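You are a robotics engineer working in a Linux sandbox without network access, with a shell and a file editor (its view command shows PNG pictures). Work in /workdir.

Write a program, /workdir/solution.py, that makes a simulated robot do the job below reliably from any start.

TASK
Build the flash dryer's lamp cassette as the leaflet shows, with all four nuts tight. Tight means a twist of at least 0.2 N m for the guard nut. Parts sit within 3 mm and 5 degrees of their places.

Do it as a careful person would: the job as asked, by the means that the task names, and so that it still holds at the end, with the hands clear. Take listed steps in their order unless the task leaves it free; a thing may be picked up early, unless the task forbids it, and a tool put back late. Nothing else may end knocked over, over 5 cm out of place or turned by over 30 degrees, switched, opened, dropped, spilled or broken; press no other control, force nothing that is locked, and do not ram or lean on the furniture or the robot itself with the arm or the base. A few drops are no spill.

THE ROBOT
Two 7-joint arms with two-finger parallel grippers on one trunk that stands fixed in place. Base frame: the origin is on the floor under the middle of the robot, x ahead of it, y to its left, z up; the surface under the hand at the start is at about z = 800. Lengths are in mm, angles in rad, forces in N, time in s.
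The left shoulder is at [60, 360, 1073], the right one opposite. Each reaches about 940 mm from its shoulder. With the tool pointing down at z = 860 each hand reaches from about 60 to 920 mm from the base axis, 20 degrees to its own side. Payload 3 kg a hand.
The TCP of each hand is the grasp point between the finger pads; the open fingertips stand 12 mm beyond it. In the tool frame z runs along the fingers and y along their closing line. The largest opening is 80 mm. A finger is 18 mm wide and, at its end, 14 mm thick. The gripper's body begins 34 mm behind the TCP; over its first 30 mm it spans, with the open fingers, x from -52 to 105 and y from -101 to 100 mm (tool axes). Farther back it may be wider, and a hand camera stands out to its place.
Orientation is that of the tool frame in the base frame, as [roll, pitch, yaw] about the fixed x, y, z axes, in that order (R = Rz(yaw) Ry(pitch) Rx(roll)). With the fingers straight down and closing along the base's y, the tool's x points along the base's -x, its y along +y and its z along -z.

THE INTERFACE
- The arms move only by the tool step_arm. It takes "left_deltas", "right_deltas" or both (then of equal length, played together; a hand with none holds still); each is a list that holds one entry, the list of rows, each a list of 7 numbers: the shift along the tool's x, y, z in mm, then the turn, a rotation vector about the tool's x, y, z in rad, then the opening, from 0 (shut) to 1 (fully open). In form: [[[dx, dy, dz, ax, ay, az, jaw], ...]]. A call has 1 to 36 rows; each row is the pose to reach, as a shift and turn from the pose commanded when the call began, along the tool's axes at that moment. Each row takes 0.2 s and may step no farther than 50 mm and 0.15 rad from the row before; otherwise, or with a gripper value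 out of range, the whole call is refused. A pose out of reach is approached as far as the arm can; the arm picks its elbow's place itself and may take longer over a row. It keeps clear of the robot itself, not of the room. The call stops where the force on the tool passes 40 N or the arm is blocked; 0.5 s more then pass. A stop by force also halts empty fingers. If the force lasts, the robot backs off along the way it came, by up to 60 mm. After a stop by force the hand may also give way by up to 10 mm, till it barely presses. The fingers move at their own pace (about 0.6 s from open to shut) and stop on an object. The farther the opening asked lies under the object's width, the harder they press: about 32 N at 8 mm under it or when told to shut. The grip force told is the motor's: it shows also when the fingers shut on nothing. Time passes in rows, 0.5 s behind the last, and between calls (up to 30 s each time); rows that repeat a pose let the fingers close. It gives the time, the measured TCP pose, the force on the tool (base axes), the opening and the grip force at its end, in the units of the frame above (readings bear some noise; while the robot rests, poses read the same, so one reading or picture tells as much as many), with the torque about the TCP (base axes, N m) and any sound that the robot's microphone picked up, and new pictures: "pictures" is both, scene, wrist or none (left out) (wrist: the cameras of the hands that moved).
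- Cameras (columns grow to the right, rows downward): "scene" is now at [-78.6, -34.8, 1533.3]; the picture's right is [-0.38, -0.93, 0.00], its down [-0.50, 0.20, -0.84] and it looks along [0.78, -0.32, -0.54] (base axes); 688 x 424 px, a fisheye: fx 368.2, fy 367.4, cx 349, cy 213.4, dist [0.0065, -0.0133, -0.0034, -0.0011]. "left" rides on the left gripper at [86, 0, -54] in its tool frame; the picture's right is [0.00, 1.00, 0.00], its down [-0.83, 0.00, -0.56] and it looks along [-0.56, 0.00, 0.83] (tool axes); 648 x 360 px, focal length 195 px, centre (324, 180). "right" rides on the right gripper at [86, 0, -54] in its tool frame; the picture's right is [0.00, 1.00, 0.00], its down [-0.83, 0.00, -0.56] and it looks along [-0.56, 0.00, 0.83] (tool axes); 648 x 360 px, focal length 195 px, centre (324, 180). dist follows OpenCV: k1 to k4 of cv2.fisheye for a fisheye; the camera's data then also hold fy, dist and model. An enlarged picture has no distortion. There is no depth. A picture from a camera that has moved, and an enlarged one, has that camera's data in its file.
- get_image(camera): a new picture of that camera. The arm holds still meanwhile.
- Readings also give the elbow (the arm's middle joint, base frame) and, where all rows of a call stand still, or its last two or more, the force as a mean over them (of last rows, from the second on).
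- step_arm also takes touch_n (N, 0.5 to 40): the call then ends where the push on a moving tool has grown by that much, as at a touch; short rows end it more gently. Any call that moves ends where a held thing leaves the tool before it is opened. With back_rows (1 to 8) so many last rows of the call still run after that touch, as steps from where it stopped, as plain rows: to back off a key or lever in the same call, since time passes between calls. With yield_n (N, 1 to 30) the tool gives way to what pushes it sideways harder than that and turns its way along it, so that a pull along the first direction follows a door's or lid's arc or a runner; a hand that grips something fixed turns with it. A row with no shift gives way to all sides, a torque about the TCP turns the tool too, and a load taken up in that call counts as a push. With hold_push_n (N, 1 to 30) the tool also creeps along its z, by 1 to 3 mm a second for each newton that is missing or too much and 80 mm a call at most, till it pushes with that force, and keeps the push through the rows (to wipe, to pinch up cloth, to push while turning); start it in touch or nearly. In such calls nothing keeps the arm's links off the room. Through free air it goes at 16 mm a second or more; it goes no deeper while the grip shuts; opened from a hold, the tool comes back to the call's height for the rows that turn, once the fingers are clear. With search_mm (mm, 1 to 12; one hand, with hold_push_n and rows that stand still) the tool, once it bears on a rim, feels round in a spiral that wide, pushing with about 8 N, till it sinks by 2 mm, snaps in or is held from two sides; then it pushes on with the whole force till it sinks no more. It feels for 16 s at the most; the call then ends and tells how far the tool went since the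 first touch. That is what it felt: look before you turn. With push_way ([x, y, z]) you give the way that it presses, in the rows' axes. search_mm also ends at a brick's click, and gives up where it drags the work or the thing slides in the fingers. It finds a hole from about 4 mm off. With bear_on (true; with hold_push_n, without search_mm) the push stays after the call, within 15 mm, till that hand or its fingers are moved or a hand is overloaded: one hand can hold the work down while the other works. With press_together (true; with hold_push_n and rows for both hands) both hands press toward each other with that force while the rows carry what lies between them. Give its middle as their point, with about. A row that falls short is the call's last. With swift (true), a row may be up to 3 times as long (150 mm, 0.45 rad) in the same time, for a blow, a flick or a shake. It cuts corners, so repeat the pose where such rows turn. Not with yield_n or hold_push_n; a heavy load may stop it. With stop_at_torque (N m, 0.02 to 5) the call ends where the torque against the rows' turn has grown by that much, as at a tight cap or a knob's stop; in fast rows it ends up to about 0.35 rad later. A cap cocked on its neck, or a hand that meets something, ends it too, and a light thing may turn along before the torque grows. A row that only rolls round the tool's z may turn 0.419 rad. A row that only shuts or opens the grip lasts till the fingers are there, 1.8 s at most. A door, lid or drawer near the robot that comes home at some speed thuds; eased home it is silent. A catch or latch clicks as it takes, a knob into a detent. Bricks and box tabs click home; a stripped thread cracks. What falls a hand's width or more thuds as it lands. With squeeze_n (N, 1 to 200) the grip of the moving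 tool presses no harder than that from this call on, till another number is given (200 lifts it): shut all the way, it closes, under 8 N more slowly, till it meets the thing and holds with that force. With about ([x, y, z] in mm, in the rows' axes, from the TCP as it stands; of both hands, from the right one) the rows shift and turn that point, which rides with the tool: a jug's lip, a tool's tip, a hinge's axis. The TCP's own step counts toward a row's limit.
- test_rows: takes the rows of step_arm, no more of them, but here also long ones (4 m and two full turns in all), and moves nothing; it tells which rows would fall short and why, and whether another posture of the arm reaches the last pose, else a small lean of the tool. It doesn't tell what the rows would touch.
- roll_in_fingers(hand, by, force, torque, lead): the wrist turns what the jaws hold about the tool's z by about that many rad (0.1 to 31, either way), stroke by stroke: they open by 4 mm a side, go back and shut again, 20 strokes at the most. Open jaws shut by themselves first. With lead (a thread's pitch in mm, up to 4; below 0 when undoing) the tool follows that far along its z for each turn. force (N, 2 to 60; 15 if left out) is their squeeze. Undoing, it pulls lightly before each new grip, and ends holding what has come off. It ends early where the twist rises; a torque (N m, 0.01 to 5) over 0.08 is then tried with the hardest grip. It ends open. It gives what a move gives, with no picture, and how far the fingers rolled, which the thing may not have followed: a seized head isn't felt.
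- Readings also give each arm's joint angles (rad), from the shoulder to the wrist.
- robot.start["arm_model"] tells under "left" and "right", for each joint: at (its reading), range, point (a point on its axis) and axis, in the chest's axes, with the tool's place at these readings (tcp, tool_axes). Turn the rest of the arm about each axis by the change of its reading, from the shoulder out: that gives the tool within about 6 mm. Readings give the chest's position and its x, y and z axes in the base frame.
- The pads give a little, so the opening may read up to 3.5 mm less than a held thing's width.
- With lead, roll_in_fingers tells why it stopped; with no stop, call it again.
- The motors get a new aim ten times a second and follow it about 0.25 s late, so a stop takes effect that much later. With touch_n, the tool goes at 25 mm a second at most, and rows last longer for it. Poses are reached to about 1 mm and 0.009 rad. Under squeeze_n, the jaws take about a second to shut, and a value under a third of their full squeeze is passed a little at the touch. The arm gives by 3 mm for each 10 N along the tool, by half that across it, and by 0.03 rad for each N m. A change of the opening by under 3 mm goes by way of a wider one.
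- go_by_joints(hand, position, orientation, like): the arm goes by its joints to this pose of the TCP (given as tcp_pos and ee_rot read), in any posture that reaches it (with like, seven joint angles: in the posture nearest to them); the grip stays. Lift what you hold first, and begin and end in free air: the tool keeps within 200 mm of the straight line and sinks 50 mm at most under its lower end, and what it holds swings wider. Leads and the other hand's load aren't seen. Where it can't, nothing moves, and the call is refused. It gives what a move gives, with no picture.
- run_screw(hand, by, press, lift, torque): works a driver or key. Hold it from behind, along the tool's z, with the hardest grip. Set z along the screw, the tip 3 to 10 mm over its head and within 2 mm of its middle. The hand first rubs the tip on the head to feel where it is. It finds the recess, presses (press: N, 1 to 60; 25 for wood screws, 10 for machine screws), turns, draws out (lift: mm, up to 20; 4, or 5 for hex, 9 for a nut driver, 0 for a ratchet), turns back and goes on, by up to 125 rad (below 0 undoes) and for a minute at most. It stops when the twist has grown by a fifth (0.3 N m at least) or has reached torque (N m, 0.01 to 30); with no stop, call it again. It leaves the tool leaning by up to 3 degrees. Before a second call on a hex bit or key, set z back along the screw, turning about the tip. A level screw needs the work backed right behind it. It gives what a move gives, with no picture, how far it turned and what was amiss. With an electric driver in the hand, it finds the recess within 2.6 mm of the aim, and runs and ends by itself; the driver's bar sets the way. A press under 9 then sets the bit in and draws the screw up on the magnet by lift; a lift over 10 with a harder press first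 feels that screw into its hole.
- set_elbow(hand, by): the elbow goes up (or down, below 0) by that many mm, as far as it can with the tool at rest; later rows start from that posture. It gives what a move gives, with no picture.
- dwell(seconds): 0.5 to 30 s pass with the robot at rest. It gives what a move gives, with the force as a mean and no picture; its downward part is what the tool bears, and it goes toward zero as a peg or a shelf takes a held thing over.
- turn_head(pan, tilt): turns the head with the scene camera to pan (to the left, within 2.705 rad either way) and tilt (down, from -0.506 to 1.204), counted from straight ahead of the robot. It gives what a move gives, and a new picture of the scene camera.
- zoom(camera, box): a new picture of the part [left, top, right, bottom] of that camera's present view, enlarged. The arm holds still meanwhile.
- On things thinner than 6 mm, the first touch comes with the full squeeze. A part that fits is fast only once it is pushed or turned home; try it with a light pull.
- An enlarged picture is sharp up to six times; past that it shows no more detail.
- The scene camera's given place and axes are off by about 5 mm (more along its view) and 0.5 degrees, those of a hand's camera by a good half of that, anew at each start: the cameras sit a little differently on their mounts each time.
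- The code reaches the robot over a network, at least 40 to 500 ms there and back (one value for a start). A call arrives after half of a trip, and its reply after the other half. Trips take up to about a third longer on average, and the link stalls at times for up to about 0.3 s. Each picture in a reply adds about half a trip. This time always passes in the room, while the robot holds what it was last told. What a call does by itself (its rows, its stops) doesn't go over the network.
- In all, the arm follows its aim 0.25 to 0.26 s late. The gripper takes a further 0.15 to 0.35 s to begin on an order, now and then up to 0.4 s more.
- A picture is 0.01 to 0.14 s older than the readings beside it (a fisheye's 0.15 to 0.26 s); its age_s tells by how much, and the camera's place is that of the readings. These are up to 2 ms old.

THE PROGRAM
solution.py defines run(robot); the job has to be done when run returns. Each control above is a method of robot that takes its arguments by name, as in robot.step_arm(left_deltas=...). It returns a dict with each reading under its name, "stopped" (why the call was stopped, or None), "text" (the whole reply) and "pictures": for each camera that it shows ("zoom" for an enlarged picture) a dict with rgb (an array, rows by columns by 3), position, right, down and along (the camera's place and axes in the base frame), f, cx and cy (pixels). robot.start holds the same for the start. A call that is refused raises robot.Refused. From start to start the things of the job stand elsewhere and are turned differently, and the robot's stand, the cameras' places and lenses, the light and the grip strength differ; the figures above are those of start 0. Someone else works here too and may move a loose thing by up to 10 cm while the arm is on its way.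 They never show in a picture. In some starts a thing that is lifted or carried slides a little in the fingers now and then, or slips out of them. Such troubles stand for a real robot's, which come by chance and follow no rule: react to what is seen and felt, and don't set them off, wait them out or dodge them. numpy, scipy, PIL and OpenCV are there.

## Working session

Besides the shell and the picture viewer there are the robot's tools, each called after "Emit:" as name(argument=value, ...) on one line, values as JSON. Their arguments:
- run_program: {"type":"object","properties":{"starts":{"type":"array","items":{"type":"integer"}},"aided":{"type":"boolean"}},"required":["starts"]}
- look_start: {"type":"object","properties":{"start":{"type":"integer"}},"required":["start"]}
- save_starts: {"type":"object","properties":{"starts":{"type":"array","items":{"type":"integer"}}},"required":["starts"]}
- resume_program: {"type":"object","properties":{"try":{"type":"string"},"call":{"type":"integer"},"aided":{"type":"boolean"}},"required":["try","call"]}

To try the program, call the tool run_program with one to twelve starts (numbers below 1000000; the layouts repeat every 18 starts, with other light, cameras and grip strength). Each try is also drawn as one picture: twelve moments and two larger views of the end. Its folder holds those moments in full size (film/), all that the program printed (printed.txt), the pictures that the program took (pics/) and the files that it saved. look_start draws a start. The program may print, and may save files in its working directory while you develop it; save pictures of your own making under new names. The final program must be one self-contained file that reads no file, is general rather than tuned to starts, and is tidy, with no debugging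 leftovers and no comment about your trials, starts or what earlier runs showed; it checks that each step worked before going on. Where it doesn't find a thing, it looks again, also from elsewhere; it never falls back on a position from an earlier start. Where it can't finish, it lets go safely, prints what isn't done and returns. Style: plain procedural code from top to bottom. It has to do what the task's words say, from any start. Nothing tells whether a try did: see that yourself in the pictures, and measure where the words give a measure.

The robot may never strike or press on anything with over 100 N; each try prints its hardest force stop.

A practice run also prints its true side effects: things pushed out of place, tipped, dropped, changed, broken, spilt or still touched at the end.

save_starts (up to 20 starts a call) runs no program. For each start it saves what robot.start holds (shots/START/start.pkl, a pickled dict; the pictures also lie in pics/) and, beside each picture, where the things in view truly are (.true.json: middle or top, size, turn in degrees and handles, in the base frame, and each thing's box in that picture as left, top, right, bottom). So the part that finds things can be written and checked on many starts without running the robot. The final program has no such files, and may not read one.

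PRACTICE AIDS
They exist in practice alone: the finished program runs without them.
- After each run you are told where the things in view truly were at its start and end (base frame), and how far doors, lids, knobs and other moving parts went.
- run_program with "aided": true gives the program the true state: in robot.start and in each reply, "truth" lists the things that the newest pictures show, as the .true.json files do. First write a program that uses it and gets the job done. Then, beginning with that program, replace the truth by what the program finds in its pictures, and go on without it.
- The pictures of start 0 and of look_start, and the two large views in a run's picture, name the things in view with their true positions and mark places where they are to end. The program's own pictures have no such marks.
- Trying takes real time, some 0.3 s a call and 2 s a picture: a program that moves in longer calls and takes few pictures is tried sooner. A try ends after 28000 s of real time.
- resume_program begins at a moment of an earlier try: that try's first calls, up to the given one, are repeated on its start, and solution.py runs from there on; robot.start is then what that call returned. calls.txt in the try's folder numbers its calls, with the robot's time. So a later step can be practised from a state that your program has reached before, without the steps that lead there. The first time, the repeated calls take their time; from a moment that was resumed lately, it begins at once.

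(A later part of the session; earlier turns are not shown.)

Emit:
run_program(starts=[0], aided=true)

```text
start 0: the program ran to its end; ended at 8 s after 12 calls; force stops 0; side effects: none; picture: runs/003_start0/film.png
truly, at the start (base frame, mm): lamp saddle middle [613.0, 317.0, 824.0], turned 0.0 degrees; lamp saddle middle [877.0, 242.0, 812.0], turned -93.0 degrees; lamp saddle middle [519.0, -24.0, 824.0], turned -120.0 degrees; lamp saddle middle [851.0, -9.0, 824.0], turned 154.0 degrees; lamp saddle middle [522.0, 82.0, 824.0], turned 53.0 degrees; lamp saddle middle [684.0, 380.0, 812.0], turned -10.0 degrees; lamp saddle middle [887.0, 296.0, 812.0], turned -88.0 degrees; lamp saddle middle [758.0, 376.0, 812.0], turned 96.0 degrees; quartz lamp middle [716.0, 230.0, 829.0], turned -90.0 degrees; quartz lamp middle [754.0, 230.0, 829.0], turned -90.0 degrees; quartz lamp middle [792.0, 230.0, 829.0], turned -90.0 degrees; quartz lamp middle [774.0, 103.0, 818.0], turned 180.0 degrees; keeper bar middle [547.0, 230.0, 825.0], turned -90.0 degrees; keeper bar middle [547.0, -290.0, 825.0], turned -90.0 degrees; lamp guard middle [745.0, -290.0, 822.0], turned -90.0 degrees; guard nut middle [866.0, -134.0, 811.0], turned -68.0 degrees
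truly, at the end (base frame, mm): lamp saddle middle [613.0, 317.0, 824.0], turned 0.0 degrees; lamp saddle middle [877.0, 242.0, 812.0], turned -93.0 degrees; lamp saddle middle [519.0, -24.0, 824.0], turned -120.0 degrees; lamp saddle middle [851.0, -9.0, 824.0], turned 154.0 degrees; lamp saddle middle [522.0, 82.0, 824.0], turned 53.0 degrees; lamp saddle middle [684.0, 380.0, 812.0], turned -10.0 degrees; lamp saddle middle [887.0, 296.0, 812.0], turned -88.0 degrees; lamp saddle middle [758.0, 376.0, 812.0], turned 96.0 degrees; quartz lamp middle [716.0, 230.0, 829.0], turned -90.0 degrees; quartz lamp middle [754.0, 230.0, 829.0], turned -90.0 degrees; quartz lamp middle [792.0, 230.0, 829.0], turned -90.0 degrees; quartz lamp middle [774.0, 103.0, 818.0], turned 180.0 degrees; keeper bar middle [547.0, 230.0, 825.0], turned -90.0 degrees; keeper bar middle [547.0, -290.0, 825.0], turned -90.0 degrees; lamp guard middle [745.0, -290.0, 822.0], turned -90.0 degrees; guard nut middle [866.0, -134.0, 811.0], turned -68.0 degrees
own
{'position': array([-7.72e+01, -1.00e-01,  1.52e+03]), 'right': array([-0.001, -1.   ,  0.   ]), 'down': array([-6.604e-01,  7.000e-04, -7.509e-01]), 'along': array([ 0.7509, -0.0008, -0.6604]), 'f': 2566.5, 'cx': 519.9, 'cy': 1037.6, 'age_s': 0.184, 'rgb': (688, 688, 3)}
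6.97 times; it has an f, cx and cy of its own
{'position': array([-7.72e+01, -1.00e-01,  1.52e+03]), 'right': array([-0.001, -1.   ,  0.   ]), 'down': array([-6.604e-01,  7.000e-04, -7.509e-01]), 'along': array([ 0.7509, -0.0008, -0.6604]), 'f': 2566.5, 'cx': 6.7, 'cy': 1041.0, 'age_s': 0.192, 'rgb': (688, 688, 3)}
6.97 times; it has an f, cx and cy of its own
{'position': array([-7.72e+01, -1.00e-01,  1.52e+03]), 'right': array([-0.001, -1.   ,  0.   ]), 'down': array([-6.604e-01,  7.000e-04, -7.509e-01]), 'along': array([ 0.7509, -0.0008, -0.6604]), 'f': 2566.5, 'cx': 515.3, 'cy': 706.2, 'age_s': 0.18, 'rgb': (688, 688, 3)}
6.97 times; it has an f, cx and cy of its own
{'position': array([-7.72e+01, -1.00e-01,  1.52e+03]), 'right': array([-0.001, -1.   ,  0.   ]), 'down': array([-6.604e-01,  7.000e-04, -7.509e-01]), 'along': array([ 0.7509, -0.0008, -0.6604]), 'f': 2566.5, 'cx': 14.2, 'cy': 708.5, 'age_s': 0.188, 'rgb': (688, 688, 3)}
5.20 times; it has an f, cx and cy of its own
{'position': array([-7.72e+01, -1.00e-01,  1.52e+03]), 'right': array([-0.001, -1.   ,  0.   ]), 'down': array([-6.604e-01,  7.000e-04, -7.509e-01]), 'along': array([ 0.7509, -0.0008, -0.6604]), 'f': 1915.4, 'cx': 257.4, 'cy': 308.3, 'age_s': 0.187, 'rgb': (688, 688, 3)}
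4.51 times; it has an f, cx and cy of its own
{'position': array([-7.72e+01, -1.00e-01,  1.52e+03]), 'right': array([-0.001, -1.   ,  0.   ]), 'down': array([-6.604e-01,  7.000e-04, -7.509e-01]), 'along': array([ 0.7509, -0.0008, -0.6604]), 'f': 1661.2, 'cx': 773.9, 'cy': 286.3, 'age_s': 0.185, 'rgb': (688, 688, 3)}
4.26 times; it has an f, cx and cy of its own
{'position': array([-7.72e+01, -1.00e-01,  1.52e+03]), 'right': array([-0.001, -1.   ,  0.   ]), 'down': array([-6.604e-01,  7.000e-04, -7.509e-01]), 'along': array([ 0.7509, -0.0008, -0.6604]), 'f': 1569.8, 'cx': -218.9, 'cy': 287.7, 'age_s': 0.183, 'rgb': (688, 688, 3)}
1.71 times; it has an f, cx and cy of its own
{'position': array([-7.72e+01, -1.00e-01,  1.52e+03]), 'right': array([-0.001, -1.   ,  0.   ]), 'down': array([-6.604e-01,  7.000e-04, -7.509e-01]), 'along': array([ 0.7509, -0.0008, -0.6604]), 'f': 629.8, 'cx': 319.0, 'cy': 310.8, 'age_s': 0.171, 'rgb': (688, 688, 3)}
```

```bash
cd /workdir/runs/003_start0; ls -R . ; head -c 6000 printed.txt; cat calls.txt
```

```text
.:
calls.txt
film
film.png
pics
printed.txt
solution.py

./film:
00_0s.png
01_0s.png
02_0s.png
03_5s.png
04_5s.png
05_5s.png
06_5s.png
07_5s.png
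08_5s.png
09_8s.png
10_8s.png
11_8s.png

./pics:
000_left.json
000_left.png
000_right.json
000_right.png
000_scene.json
000_scene.png
003_scene.json
003_scene.png
004_zoom.json
004_zoom.png
005_zoom.json
005_zoom.png
006_zoom.json
006_zoom.png
007_zoom.json
007_zoom.png
008_zoom.json
008_zoom.png
009_zoom.json
009_zoom.png
010_zoom.json
010_zoom.png
011_zoom.json
011_zoom.png
012_zoom.json
012_zoom.png
t: 1.7
left_tcp_pos: [591.3, 370.5, 1087.4]
left_ee_rot: [-3.141, 0.0, -3.142]
left_contact_force: [0.0, -0.6, -0.3]
left_wrist_torque: [0.01, 0.01, 0.02]
left_finger_gap: 80.2
left_gripper_force: 0.1
left_joint angles: [-0.017, -0.059, -0.002, 2.096, 0.0, 1.105, -0.021]
left_elbow: [122.1, 360.2, 1390.0]
right_tcp_pos: [479.3, -521.1, 1119.8]
right_ee_rot: [-3.14, 0.0, 3.141]
right_contact_force: [0.2, 0.6, 0.2]
right_wrist_torque: [-0.01, 0.03, 0.02]
right_finger_gap: 80.1
right_gripper_force: 0.0
right_joint angles: [0.152, -0.375, -0.464, 2.295, -0.18, 1.19, -0.218]
right_elbow: [17.9, -406.9, 1392.1]
chest position: [-0.1, -0.1, 1073.0]
chest axes: [[1.0, -0.0003, 0.0], [0.0003, 1.0, 0.0001], [0.0, -0.0001, 1.0]]
head pan, tilt: [-0.387, 0.572]
t: 3.2
left_tcp_pos: [479.5, 520.5, 1120.6]
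left_ee_rot: [-3.141, -0.002, 3.14]
left_contact_force: [-0.2, 0.2, 0.7]
left_wrist_torque: [-0.02, -0.02, 0.01]
left_finger_gap: 80.2
left_gripper_force: 0.1
left_joint angles: [-0.164, -0.339, -0.182, 2.295, -0.066, 1.18, -0.312]
left_elbow: [29.8, 367.7, 1399.0]
right_tcp_pos: [479.9, -519.9, 1119.4]
right_ee_rot: [3.14, 0.0, -3.138]
right_contact_force: [-0.3, -0.3, 0.0]
right_wrist_torque: [0.04, 0.03, 0.0]
right_finger_gap: 80.1
right_gripper_force: 0.0
right_joint angles: [0.152, -0.374, -0.464, 2.295, -0.176, 1.19, -0.222]
right_elbow: [18.7, -405.2, 1395.4]
chest position: [0.0, 0.1, 1073.0]
chest axes: [[1.0, 0.0003, -0.0001], [-0.0003, 1.0, 0.0], [0.0001, 0.0, 1.0]]
head pan, tilt: [-0.387, 0.572]
t: 4.7
left_tcp_pos: [479.9, 520.1, 1119.8]
left_ee_rot: [-3.141, 0.0, 3.138]
left_contact_force: [-0.7, -0.5, 0.1]
left_wrist_torque: [0.0, -0.02, 0.01]
left_finger_gap: 80.2
left_gripper_force: 0.1
left_joint angles: [-0.162, -0.337, -0.183, 2.297, -0.065, 1.176, -0.312]
left_elbow: [29.8, 367.7, 1399.0]
right_tcp_pos: [479.7, -520.0, 1119.3]
right_ee_rot: [3.14, 0.0, -3.14]
right_contact_force: [-0.2, -0.8, -0.1]
right_wrist_torque: [0.0, -0.01, -0.01]
right_finger_gap: 80.1
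right_gripper_force: 0.0
right_joint angles: [0.152, -0.374, -0.464, 2.295, -0.176, 1.19, -0.22]
right_elbow: [17.8, -404.5, 1393.3]
chest position: [0.0, -0.0, 1073.0]
chest axes: [[1.0, 0.0, 0.0], [0.0, 1.0, 0.0], [0.0, 0.0, 1.0]]
head pan, tilt: [-0.002, 0.721]
dict_keys(['stopped', 'text', 't', 'left_tcp_pos', 'left_ee_rot', 'left_contact_force', 'left_wrist_torque', 'left_finger_gap', 'left_gripper_force', 'left_joint angles', 'left_elbow', 'right_tcp_pos', 'right_ee_rot', 'right_contact_force', 'right_wrist_torque', 'right_finger_gap', 'right_gripper_force', 'right_joint angles', 'right_elbow', 'chest position', 'chest axes', 'head pan, tilt', 'truth', 'pictures'])
[{'name': 'lamp saddle', 'centre': [613.0, 317.0, 824.0], 'size': [20.0, 24.0, 24.0], 'yaw': 0.0, 'tilt': 0, 'foot_top_z': [812.0, 836.0]}, {'name': 'lamp saddle', 'centre': [877.0, 242.0, 812.0], 'size': [20.0, 24.0, 24.0], 'yaw': -93.0, 'tilt': 0, 'foot_top_z': [800.0, 824.0]}, {'name': 'lamp saddle', 'centre': [519.0, -24.0, 824.0], 'size': [20.0, 24.0, 24.0], 'yaw': -120.0, 'tilt': 0, 'foot_top_z': [812.0, 836.0]}, {'name': 'lamp saddle', 'centre': [851.0, -9.0, 824.0], 'size': [20.0, 24.0, 24.0], 'yaw': 154.0, 'tilt': 0, 'foot_top_z': [812.0, 836.0]}, {'name': 'lamp saddle', 'centre': [522.0, 82.0, 824.0], 'size': [20.0, 24.0, 24.0], 'yaw': 53.0, 'tilt': 0, 'foot_top_z': [812.0, 836.0]}, {'name': 'lamp saddle', 'centre': [684.0, 380.0, 812.0], 'size': [20.0, 24.0, 24.0], 'yaw': -10.0, 'tilt': 0, 'foot_top_z': [800.0, 824.0]}, {'name': 'lamp saddle', 'centre': [887.0, 296.0, 812.0], 'size': [20.0, 24.0, 24.0], 'yaw': -88.0, 'tilt': 90, 'foot_top_z': [800.0, 824.0]}, {'name': 'lamp saddle', 'centre': [758.0, 376.0, 812.0], 'size': [20.0, 24.0, 24.0], 'yaw': 96.0, 'tilt': 0, 'foot_top_z': [800.0, 824.0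]}, {'name': 'quartz lamp', 'centre': [716.0, 230.0, 829.0], 'size': [200.0, 13.0, 13.0], 'yaw': -90.0, 'tilt': 9, 'foot_top_z': [821.0, 836.0]}, {'name': 'quartz lamp', 'centre': [754.0, 230.0, 829.0], 'size': [200.0, 13.0, 13.0], 'yaw': -90.0, 'tilt': 9, 'foot_top_z': [821.0, 836.0]}, {'name': 'quartz lamp', 'centre': [792.0, 230.0, 829.0], 'size': [200.0, 13.0, 13.0], 'yaw': -90.0, 'tilt': 9, 'foot_top_z': [821.0, 836.0]}, {'name': 'quartz lamp', 'centre': [774.0, 103.0, 818.0], 'size': [200.0, 13.0, 13.0], 'yaw': 180.0, 'tilt': 11, 'foot_top_z': [811.0, 826.0]}, {'name': 'keeper bar', 'centre': [547.0, 230.0, 825.0], 'size': [200.0, 18.0, 10.0], 'yaw': -90.0, 'tilt': 0, 'foot_top_z': [820.0, 830.0]}, {'name': 'keeper bar', 'centre': [547.0, -290.0, 825.0], 'size': [200.0, 18.0, 10.0], 'yaw': -90.0, 'tilt': 0, 'foot_top_z': [820.0, 830.0]}, {'name': 'lamp guard', 'centre': [745.0, -290.0, 822.0], 'size': [194.0, 200.0, 20.0], 'yaw': -90.0, 'tilt': 0, 'foot_top_z': [812.0, 832.0]}, {'name': 'guard nut', 'centre': [866.0, -134.0, 811.0], 'size': [27.0, 27.0, 16.0], 'yaw': -68.0, 'tilt': 23, 'foot_top_z': [796.0, 825.0]}]
4.67 times; it has an f, cx and cy of its own
{'position': array([-7.72e+01, -1.00e-01,  1.52e+03]), 'right': array([-0.001, -1.   ,  0.   ]), 'down': array([-6.604e-01,  7.000e-04, -7.509e-01]), 'along': array([ 0.7509, -0.0008, -0.6604]), 'f': 1718.7, 'cx': 288.6, 'cy': 680.2, 'age_s': 0.185, 'rgb': (688, 688, 3)}
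6.97 times; it has an f, cx and cy of its own
{'position': array([-7.72e+01, -1.00e-01,  1.52e+03]), 'right': array([-0.001, -1.   ,  0.   ]), 'down': array([-6.604e-01,  7.000e-04, -7.509e-01]), 'along': array([ 0.7509, -0.0008, -0.6604]), 'f': 2566.5, 'cx': 519.9, 'cy': 1037.6, 'age_s': 0.184, 'rgb': (688, 688, 3)}
6.97 times; it has an f, cx and cy of its own
{'position': array([-7.72e+01, -1.00e-01,  1.52e+03]), 'right': array([-0.001, -1.   ,  0.   ]), 'down': array([-6.604e-01,  7.000e-04, -7.509e-01]), 'along': array([ 0.7509, -0.0008, -0.6604]), 'f': 2566.5, 'cx': 6.7, 'cy': 1041.0, 'age_s': 0.192, 'rgb': (688, 688, 3)}
6.97 times; it has an f, cx and cy of its own
{'position': array([-7.72e+01, -1.00e-01,  1.52e+03]),1 1.7 s go_by_joints
2 3.2 s go_by_joints
3 4.7 s turn_head
4 5.0 s zoom
5 5.4 s zoom
6 5.7 s zoom
7 6.0 s zoom
8 6.4 s zoom
9 6.7 s zoom
10 7.0 s zoom
11 7.4 s zoom
12 7.7 s zoom
```

View /workdir/runs/003_start0/film.png

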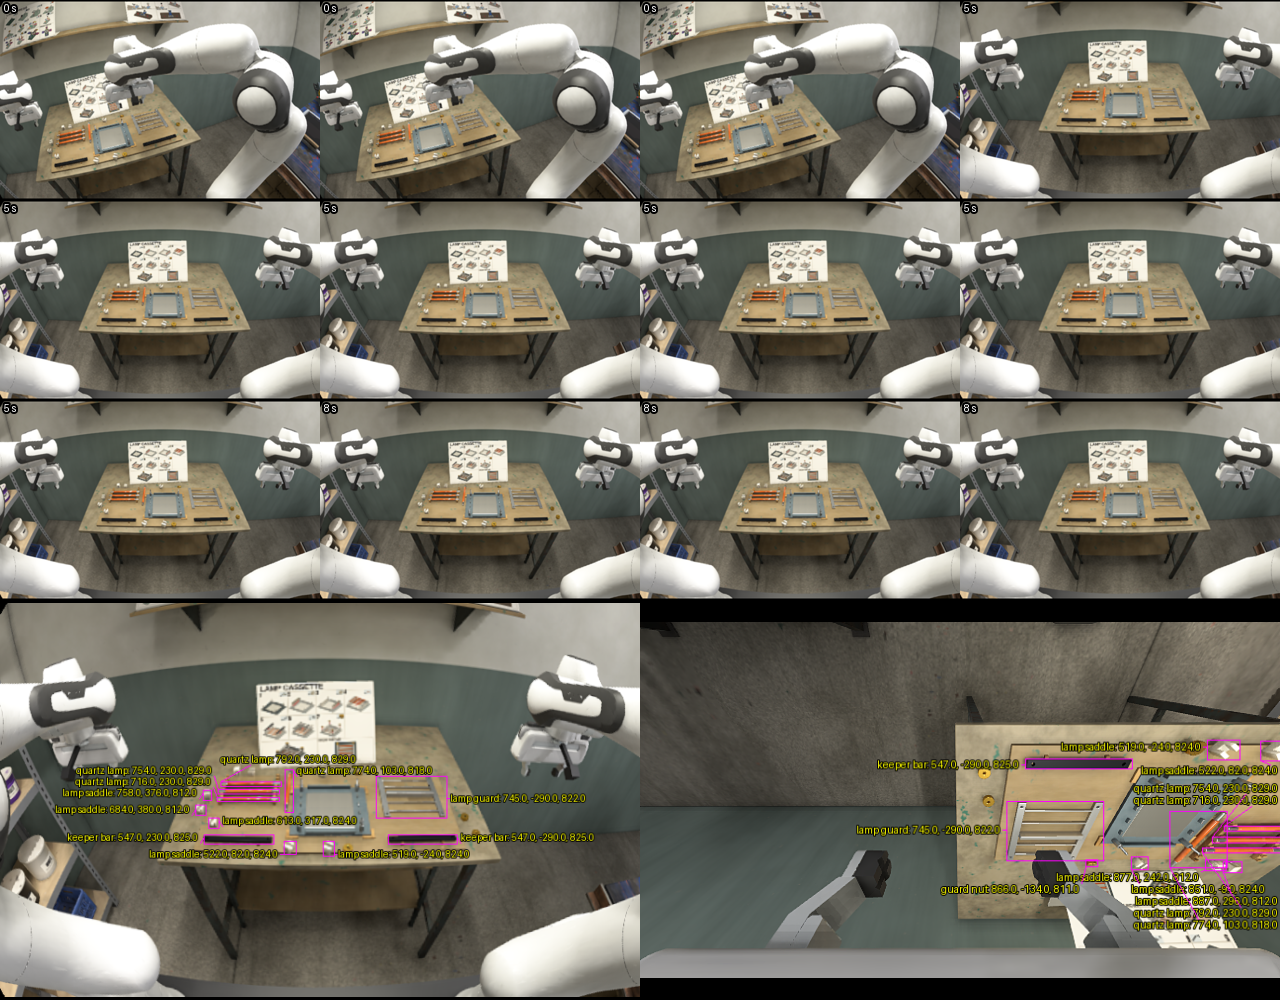

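View /workdir/runs/003_start0/pics/004_zoom.png

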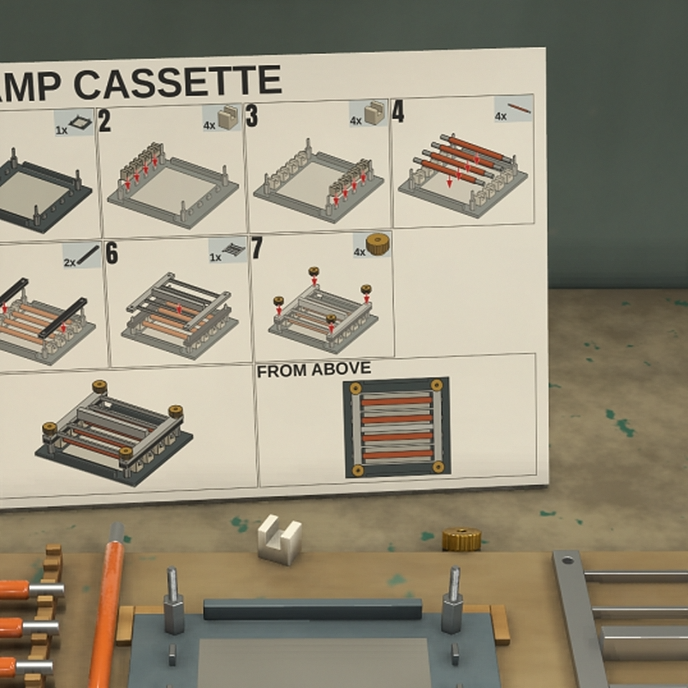

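View /workdir/runs/003_start0/pics/009_zoom.png

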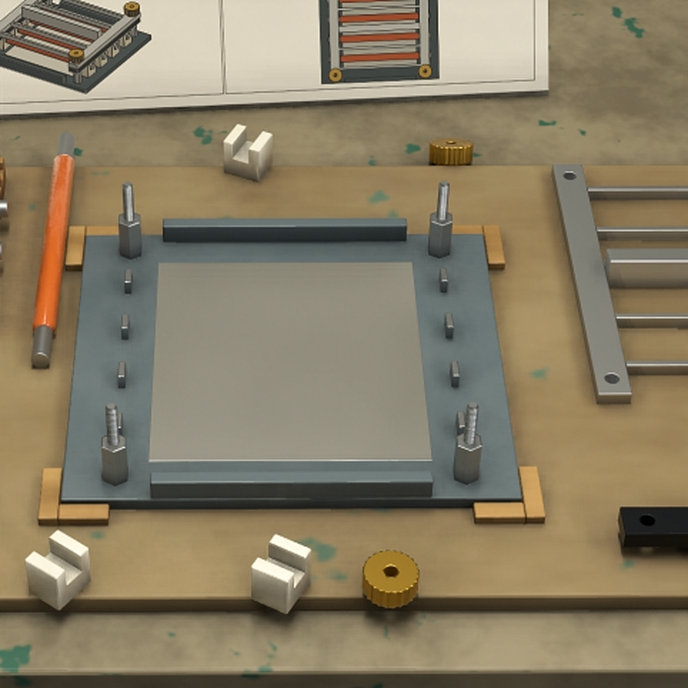

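View /workdir/runs/003_start0/pics/010_zoom.png

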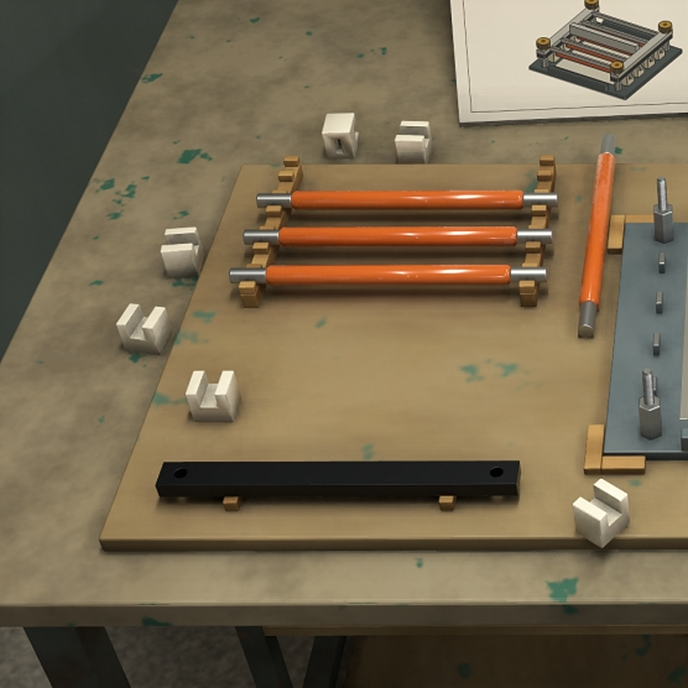

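View /workdir/runs/003_start0/pics/011_zoom.png

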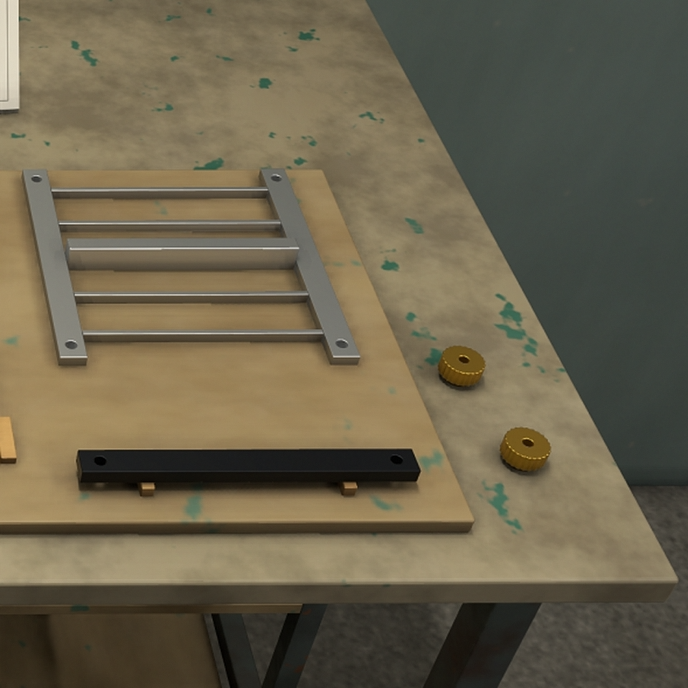

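View /workdir/runs/003_start0/pics/005_zoom.png

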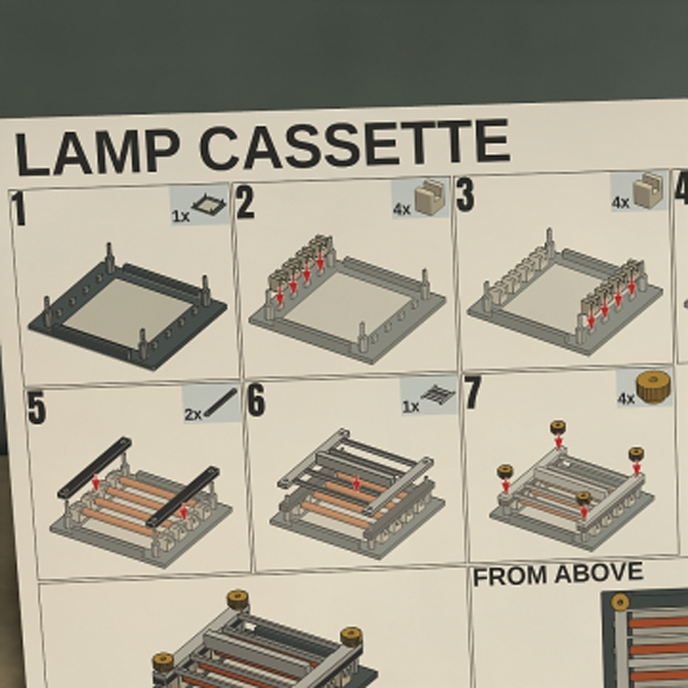

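View /workdir/runs/003_start0/pics/007_zoom.png

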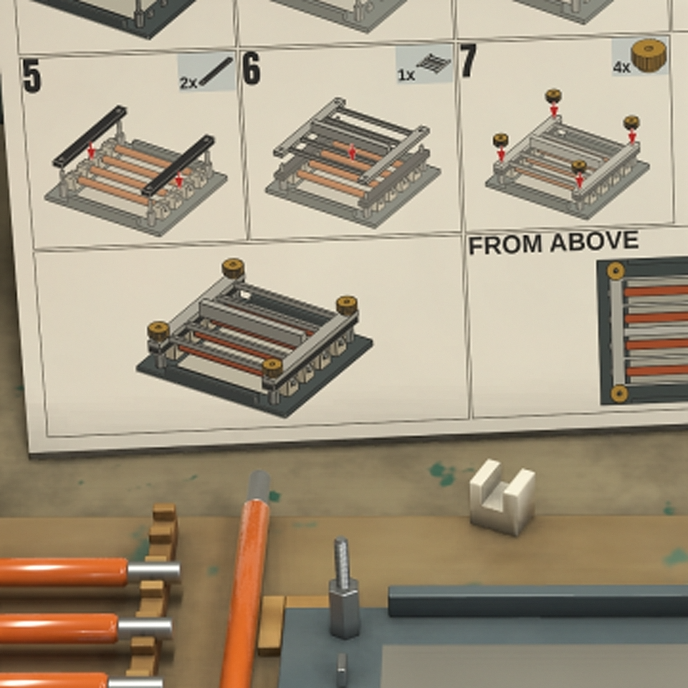

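```bash
cd /workdir; mkdir -p tmp; python3 - <<'EOF'
import pickle,numpy as np,cv2
ims=[]
for s in range(18):
    d=pickle.load(open(f'shots/{s}/start.pkl','rb'))
    ims.append(cv2.resize(d['pictures']['scene']['rgb'],(458,282),interpolation=cv2.INTER_AREA))
    print(s,d['left_tcp_pos'],d['right_tcp_pos'],d['chest position'],d['head pan, tilt'],d['pictures']['scene']['f'],d['pictures']['left']['f'],d['pictures']['right']['f'])
M=np.vstack([np.hstack(ims[i*3:i*3+3]) for i in range(6)])
cv2.imwrite('tmp/m.png',M[...,::-1])
import scipy; print(cv2.__version__,scipy.__version__,np.__version__)
EOF
which gcc g++ cc; python3 -c "import numba" ; python3 -c "import torch"; python3 -c "import matplotlib"; python3 -c "import mujoco"
```

```text
0 [591.4, 371.2, 1087.2] [517.3, -146.8, 1136.0] [0.0, -0.0, 1073.0] [-0.387, 0.572] 368.2 194.8 194.8
1 [560.5, 390.0, 1134.5] [406.8, -53.6, 1078.9] [-0.0, -0.1, 1073.1] [0.009, 0.829] 368.2 194.8 194.8
2 [460.9, 318.9, 1120.6] [497.3, -202.4, 1093.3] [-0.1, 0.0, 1073.0] [-0.339, 0.86] 368.2 194.8 194.8
3 [559.3, 291.3, 1049.3] [610.4, -197.1, 1118.3] [0.1, -0.0, 1073.0] [-0.157, 0.653] 368.2 194.8 194.8
4 [512.0, 168.0, 1072.2] [607.0, -262.8, 1059.1] [-0.0, 0.1, 1073.1] [-0.279, 0.984] 368.2 194.8 194.8
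5 [631.0, 244.4, 1130.5] [521.6, -181.3, 1087.8] [0.1, 0.2, 1073.1] [-0.058, 0.852] 368.2 194.8 194.8
6 [476.9, 239.1, 1049.0] [546.8, -173.0, 1139.5] [0.0, 0.0, 1073.0] [0.005, 0.815] 368.2 194.8 194.8
7 [483.1, 202.7, 1071.6] [521.1, -214.6, 1109.9] [-0.0, -0.0, 1073.1] [-0.068, 0.84] 368.2 194.8 194.8
8 [611.3, 179.2, 1094.5] [613.4, -245.9, 1060.4] [0.1, 0.1, 1073.1] [-0.07, 0.918] 368.2 194.8 194.8
9 [565.2, 191.4, 1066.7] [618.3, -217.2, 1051.8] [-0.0, 0.1, 1073.0] [-0.059, 0.955] 368.2 194.8 194.8
10 [585.9, 346.2, 1070.8] [532.7, -211.2, 1134.3] [0.2, 0.1, 1073.0] [-0.286, 0.595] 368.2 194.8 194.8
11 [513.6, 316.7, 1108.7] [574.8, -101.4, 1069.3] [-0.2, -0.1, 1072.9] [-0.312, 0.845] 368.2 194.8 194.8
12 [509.0, 322.5, 1115.7] [572.7, -203.9, 1065.0] [0.1, -0.0, 1073.0] [-0.094, 0.688] 368.2 194.8 194.8
13 [504.1, 302.1, 1090.0] [540.2, -151.6, 1129.4] [-0.1, 0.0, 1073.0] [-0.304, 0.983] 368.2 194.8 194.8
14 [453.3, 349.0, 1074.1] [618.7, -130.6, 1068.8] [-0.1, 0.2, 1073.1] [-0.333, 0.848] 368.2 194.8 194.8
15 [483.7, 308.1, 1081.7] [625.2, -237.0, 1109.1] [0.0, 0.0, 1073.1] [-0.309, 0.557] 368.2 194.8 194.8
16 [576.4, 336.8, 1129.0] [560.2, -170.8, 1108.3] [0.1, -0.0, 1072.8] [0.042, 0.644] 368.2 194.8 194.8
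17 [591.7, 298.8, 1125.2] [519.1, -127.1, 1157.7] [0.1, -0.0, 1072.8] [-0.028, 0.623] 368.2 194.8 194.8
4.12.0 1.16.1 2.3.5which: no gcc in (/usr/local/sbin:/usr/local/bin:/usr/sbin:/usr/bin:/sbin:/bin)
which: no g++ in (/usr/local/sbin:/usr/local/bin:/usr/sbin:/usr/bin:/sbin:/bin)
which: no cc in (/usr/local/sbin:/usr/local/bin:/usr/sbin:/usr/bin:/sbin:/bin)
Traceback (most recent call last):
  File "<string>", line 1, in <module>
    import numba
ModuleNotFoundError: No module named 'numba'
Traceback (most recent call last):
  File "<string>", line 1, in <module>
    import torch
ModuleNotFoundError: No module named 'torch'
Traceback (most recent call last):
  File "<string>", line 1, in <module>
    import matplotlib
ModuleNotFoundError: No module named 'matplotlib'
```

View /workdir/tmp/m.png

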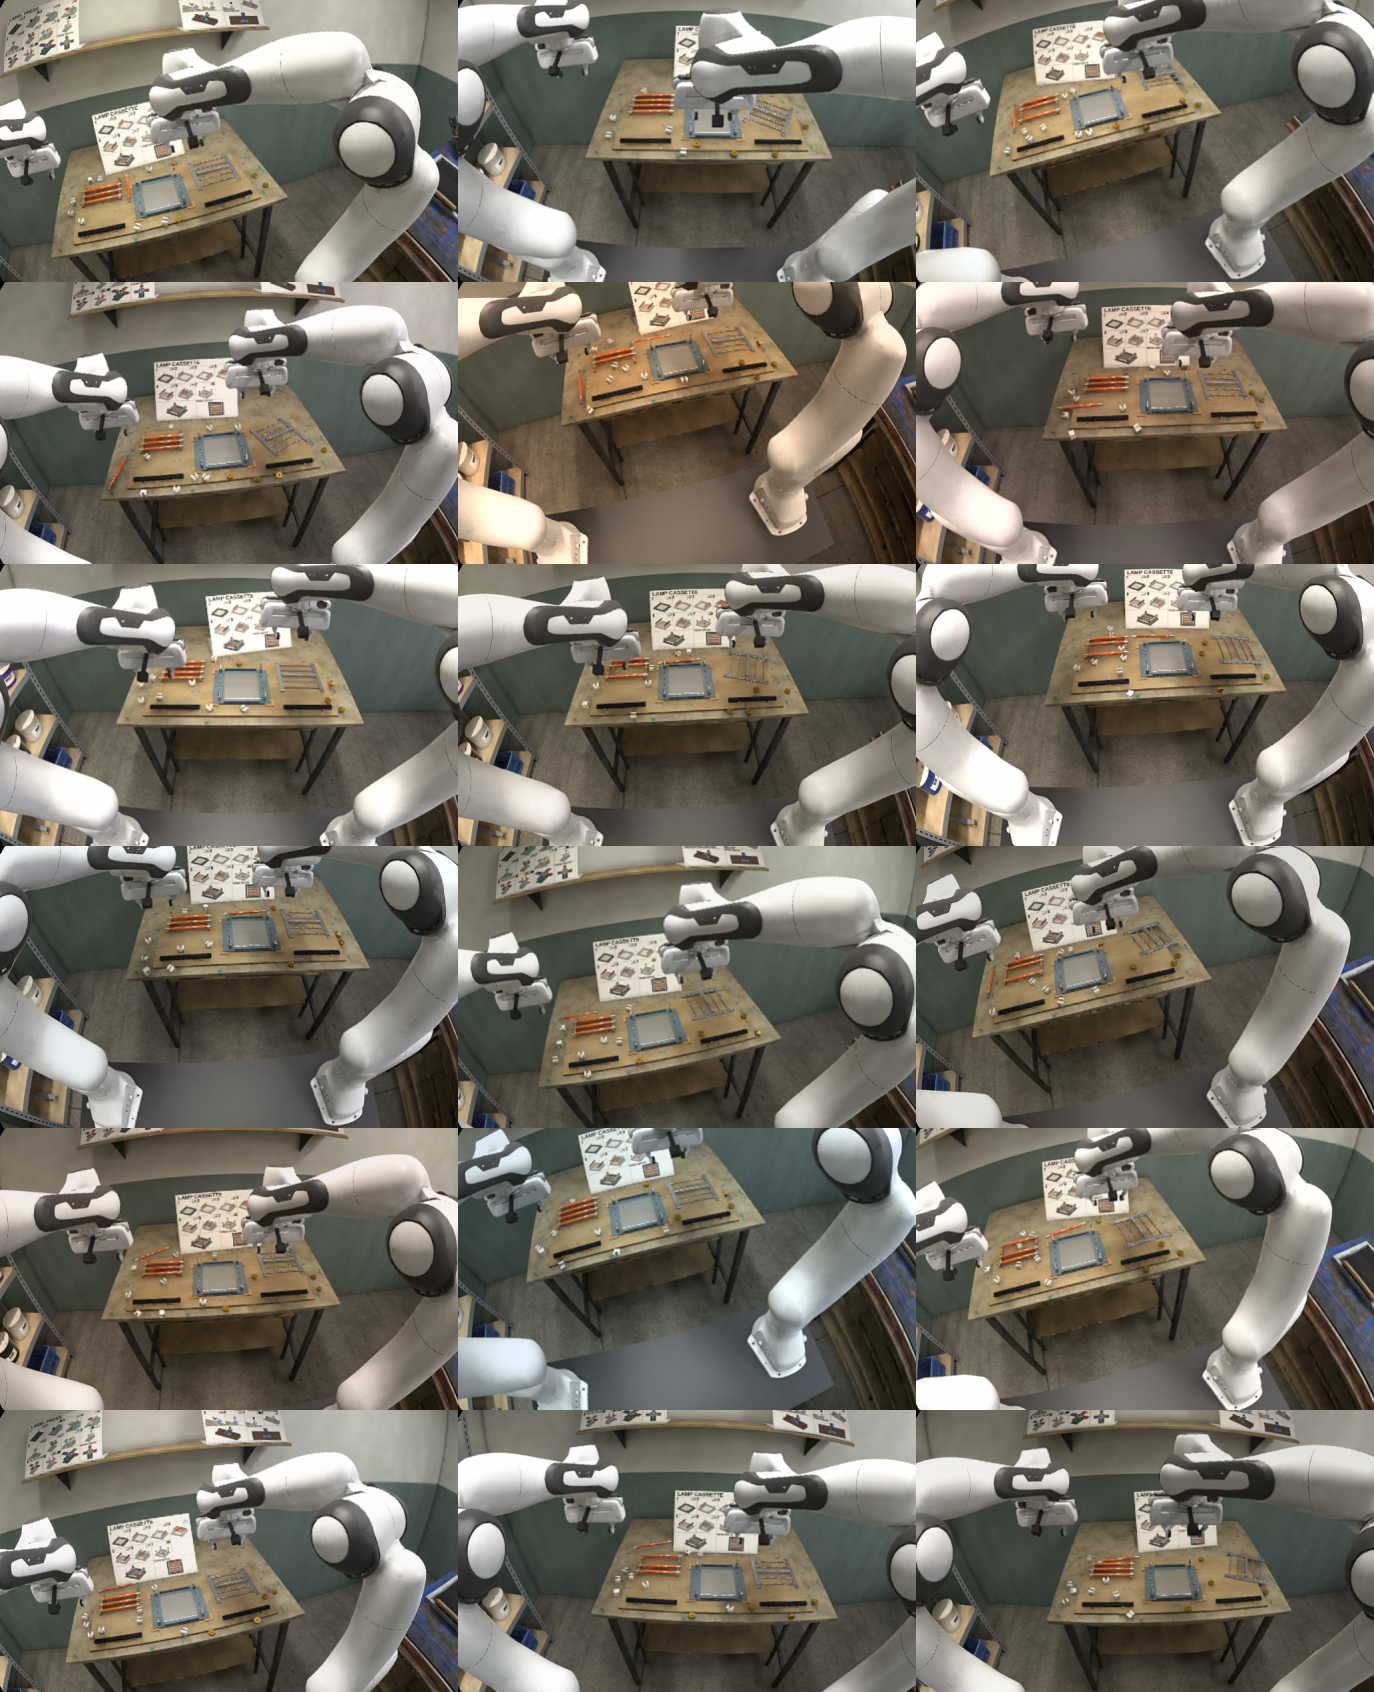

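```bash
cd /workdir; cat > solution.py <<'EOF'
import numpy as np, pickle, time
from scipy.spatial.transform import Rotation as Rot
DOWN=np.diag([-1.,1,-1])
def Rz(a): return Rot.from_euler('z',a).as_matrix()
def proj(c,P):
    d=np.atleast_2d(P)-c['position']
    return np.c_[c['cx']+c['f']*(d@c['right'])/(d@c['along']),c['cy']+c['f']*(d@c['down'])/(d@c['along'])]
LOG=[]
def run(robot):
    def go(h,p,yaw,tilt=0):
        R=Rz(np.radians(yaw))@DOWN@Rot.from_euler('y',np.radians(tilt)).as_matrix()
        try:
            r=robot.go_by_joints(hand=h,position=list(map(float,p)),orientation=list(Rot.from_matrix(R).as_euler('xyz')))
        except robot.Refused as e:
            print('refused',h,p,yaw,e); return False
        print(h,p,yaw,r[h+'_tcp_pos'],r[h+'_ee_rot'],r[h+'_joint angles'],r['stopped'])
        r=robot.dwell(seconds=0.5)
        print('   ',r[h+'_tcp_pos'],r[h+'_ee_rot'])
        return True
    def look(h,tag,targets):
        r=robot.get_image(camera=h); c=r['pictures'][h]; LOG.append((tag,h,r))
        print(tag,r['text'],c['position'],c['along'])
        for P,rad in targets:
            uv=proj(c,P)[0]; s=max(30,c['f']*rad/((np.array(P)-c['position'])@c['along']))
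            box=[max(0,int(uv[0]-s)),max(0,int(uv[1]-s)),min(648,int(uv[0]+s)),min(360,int(uv[1]+s))]
            try:
                r=robot.zoom(camera=h,box=box); LOG.append((tag+'z',h,r)); z=r['pictures']['zoom']; print(box,r['text'],z['rgb'].shape,z['f'],z['cx'],z['cy'],z['position'],z['along'])
            except robot.Refused as e: print(e)
    go('left',[480,520,1120],0)
    C=np.array([680,-30,830.])
    for yaw in [0,90,180,-90]:
        if go('right',C+[0,0,130],yaw): look('right','cas%d'%yaw,[(C,150),(C+[0,85,0],50),(C+[85,85,20],40),(C+[-85,-85,20],40)])
    if go('right',[680,55,905],0): look('right','low',[(C+[-20,85,0],25),(C+[85,85,20],40)])
    if go('right',[680,-30,905],90): look('right','low',[(C+[-20,85,0],25),(C+[85,85,20],40)])
    for yaw in [0,90]:
        if go('right',[745,-290,950],yaw): look('right','guard',[([745,-290,820],140),([660,-205,820],25),([547,-290,825],110)])
    if go('right',[547,-290,900],0): look('right','bar',[([547,-290,825],110),([547,-205,825],25)])
    if go('right',[520,-80,870],0): look('right','nut',[([520,-80,820],30),([519,-24,824],30)])
    go('right',[480,-520,1120],0)
    if go('left',[830,296,880],0,0): look('left','sad',[([887,296,812],25),([877,242,812],25),([792,320,829],30)])
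    if go('left',[754,230,950],0,0): look('left','rack',[([754,230,820],130)])
    if go('left',[613,317,880],0,0): look('left','sad',[([613,317,824],25)])
    if go('left',[613,317,880],90,0): look('left','sad',[([613,317,824],25)])
    pickle.dump(LOG,open('log.pkl','wb'))
EOF
```

```text
(no output)
```

Emit:
run_program(starts=[0], aided=true)

```text
start 0: the program ran to its end; ended at 77 s after 82 calls; force stops 0; side effects: none; picture: runs/004_start0/film.png
truly, at the start (base frame, mm): lamp saddle middle [613.0, 317.0, 824.0], turned 0.0 degrees; lamp saddle middle [877.0, 242.0, 812.0], turned -93.0 degrees; lamp saddle middle [519.0, -24.0, 824.0], turned -120.0 degrees; lamp saddle middle [851.0, -9.0, 824.0], turned 154.0 degrees; lamp saddle middle [522.0, 82.0, 824.0], turned 53.0 degrees; lamp saddle middle [684.0, 380.0, 812.0], turned -10.0 degrees; lamp saddle middle [887.0, 296.0, 812.0], turned -88.0 degrees; lamp saddle middle [758.0, 376.0, 812.0], turned 96.0 degrees; quartz lamp middle [716.0, 230.0, 829.0], turned -90.0 degrees; quartz lamp middle [754.0, 230.0, 829.0], turned -90.0 degrees; quartz lamp middle [792.0, 230.0, 829.0], turned -90.0 degrees; quartz lamp middle [774.0, 103.0, 818.0], turned 180.0 degrees; keeper bar middle [547.0, 230.0, 825.0], turned -90.0 degrees; keeper bar middle [547.0, -290.0, 825.0], turned -90.0 degrees; lamp guard middle [745.0, -290.0, 822.0], turned -90.0 degrees; guard nut middle [866.0, -134.0, 811.0], turned -68.0 degrees
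truly, at the end (base frame, mm): lamp saddle middle [613.0, 317.0, 824.0], turned 0.0 degrees; lamp saddle middle [877.0, 242.0, 812.0], turned -93.0 degrees; lamp saddle middle [519.0, -24.0, 824.0], turned -120.0 degrees; lamp saddle middle [851.0, -9.0, 824.0], turned 154.0 degrees; lamp saddle middle [522.0, 82.0, 824.0], turned 53.0 degrees; lamp saddle middle [684.0, 380.0, 812.0], turned -10.0 degrees; lamp saddle middle [887.0, 296.0, 812.0], turned -88.0 degrees; lamp saddle middle [758.0, 376.0, 812.0], turned 96.0 degrees; quartz lamp middle [716.0, 230.0, 829.0], turned -90.0 degrees; quartz lamp middle [754.0, 230.0, 829.0], turned -90.0 degrees; quartz lamp middle [792.0, 230.0, 829.0], turned -90.0 degrees; quartz lamp middle [774.0, 103.0, 818.0], turned 180.0 degrees; keeper bar middle [547.0, 230.0, 825.0], turned -90.0 degrees; keeper bar middle [547.0, -290.0, 825.0], turned -90.0 degrees; lamp guard middle [745.0, -290.0, 822.0], turned -90.0 degrees; guard nut middle [866.0, -134.0, 811.0], turned -68.0 degrees
-0.003, 3.14] [0.888, 0.311, -0.332, 2.26, 0.173, 0.6, 0.429] None
    [520.1, -79.7, 869.7] [-3.14, -0.004, 3.14]
nut taken [433.4 -80.1 924. ] [ 0.5595 -0.0017 -0.8288]
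[281, 156, 367, 243] 4.14 times; it has an f, cx and cy of its own (360, 648, 3) 806.0 324.0 99.3 [433.4 -80.1 924. ] [ 0.5595 -0.0018 -0.8288]
[363, 157, 452, 247] 4.00 times; it has an f, cx and cy of its own (360, 648, 3) 779.1 -10.0 92.0 [433.4 -80.1 924. ] [ 0.5595 -0.0018 -0.8288]
right [480, -520, 1120] 0 [479.6, -520.5, 1119.9] [3.137, 0.0, -3.138] [0.159, -0.374, -0.471, 2.292, -0.175, 1.192, -0.223] None
    [479.9, -520.3, 1119.9] [3.14, -0.004, -3.138]
left [830, 296, 880] 0 [830.2, 296.1, 879.7] [3.136, 0.002, 3.142] [0.089, 0.953, -0.009, 1.091, 0.002, 1.096, 0.084] None
    [829.6, 296.2, 880.0] [-3.14, -0.002, -3.14]
sad taken [743.7 296.6 934. ] [ 5.603e-01  5.000e-04 -8.283e-01]
[293, 204, 353, 264] 6.00 times; it has an f, cx and cy of its own (360, 648, 3) 1168.6 330.0 -144.0 [743.7 296.6 934. ] [ 5.603e-01  5.000e-04 -8.283e-01]
[233, 196, 293, 256] 6.00 times; it has an f, cx and cy of its own (360, 648, 3) 1168.6 690.0 -96.0 [743.7 296.6 934. ] [ 5.603e-01  5.000e-04 -8.283e-01]
[312, 96, 415, 199] 3.49 times; it has an f, cx and cy of its own (360, 648, 3) 680.8 185.9 293.6 [743.7 296.6 934. ] [ 5.603e-01  5.000e-04 -8.283e-01]
left [754, 230, 950] 0 [754.2, 229.8, 950.5] [-3.138, 0.005, -3.138] [0.267, 0.602, -0.103, 1.518, 0.072, 1.018, 0.148] None
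    [753.8, 230.1, 949.7] [-3.138, 0.004, -3.138]
rack taken [ 667.7  230.3 1003.3] [ 5.640e-01 -1.000e-04 -8.257e-01]
[197, 22, 450, 275] 1.42 times; it has an f, cx and cy of its own (360, 648, 3) 277.1 324.7 224.8 [ 667.7  230.3 1003.3] [ 5.640e-01 -1.000e-04 -8.257e-01]
left [613, 317, 880] 0 [612.9, 316.8, 879.4] [-3.14, 0.002, -3.14] [0.206, 0.311, -0.127, 2.206, 0.07, 0.627, 0.031] None
    [613.0, 316.7, 879.4] [-3.14, 0.0, -3.14]
sad taken [527.2 316.9 933.5] [ 5.612e-01  4.000e-04 -8.277e-01]
[288, 158, 359, 228] 5.14 times; it has an f, cx and cy of its own (360, 648, 3) 1001.7 326.6 113.1 [527.2 316.9 933.5] [ 5.612e-01  5.000e-04 -8.277e-01]
left [613, 317, 880] 90 [613.5, 316.8, 880.1] [3.138, 0.0, -1.566] [1.037, 0.541, -0.969, 2.164, 0.66, 0.768, 1.208] None
    [613.2, 317.1, 879.9] [3.138, 0.0, -1.567]
sad taken [613.6 230.9 933.6] [-0.0052  0.5622 -0.8269]
[288, 158, 358, 228] 5.14 times; it has an f, cx and cy of its own (360, 648, 3) 1001.7 329.1 113.1 [613.6 230.9 933.6] [-0.0052  0.5623 -0.8269]
```

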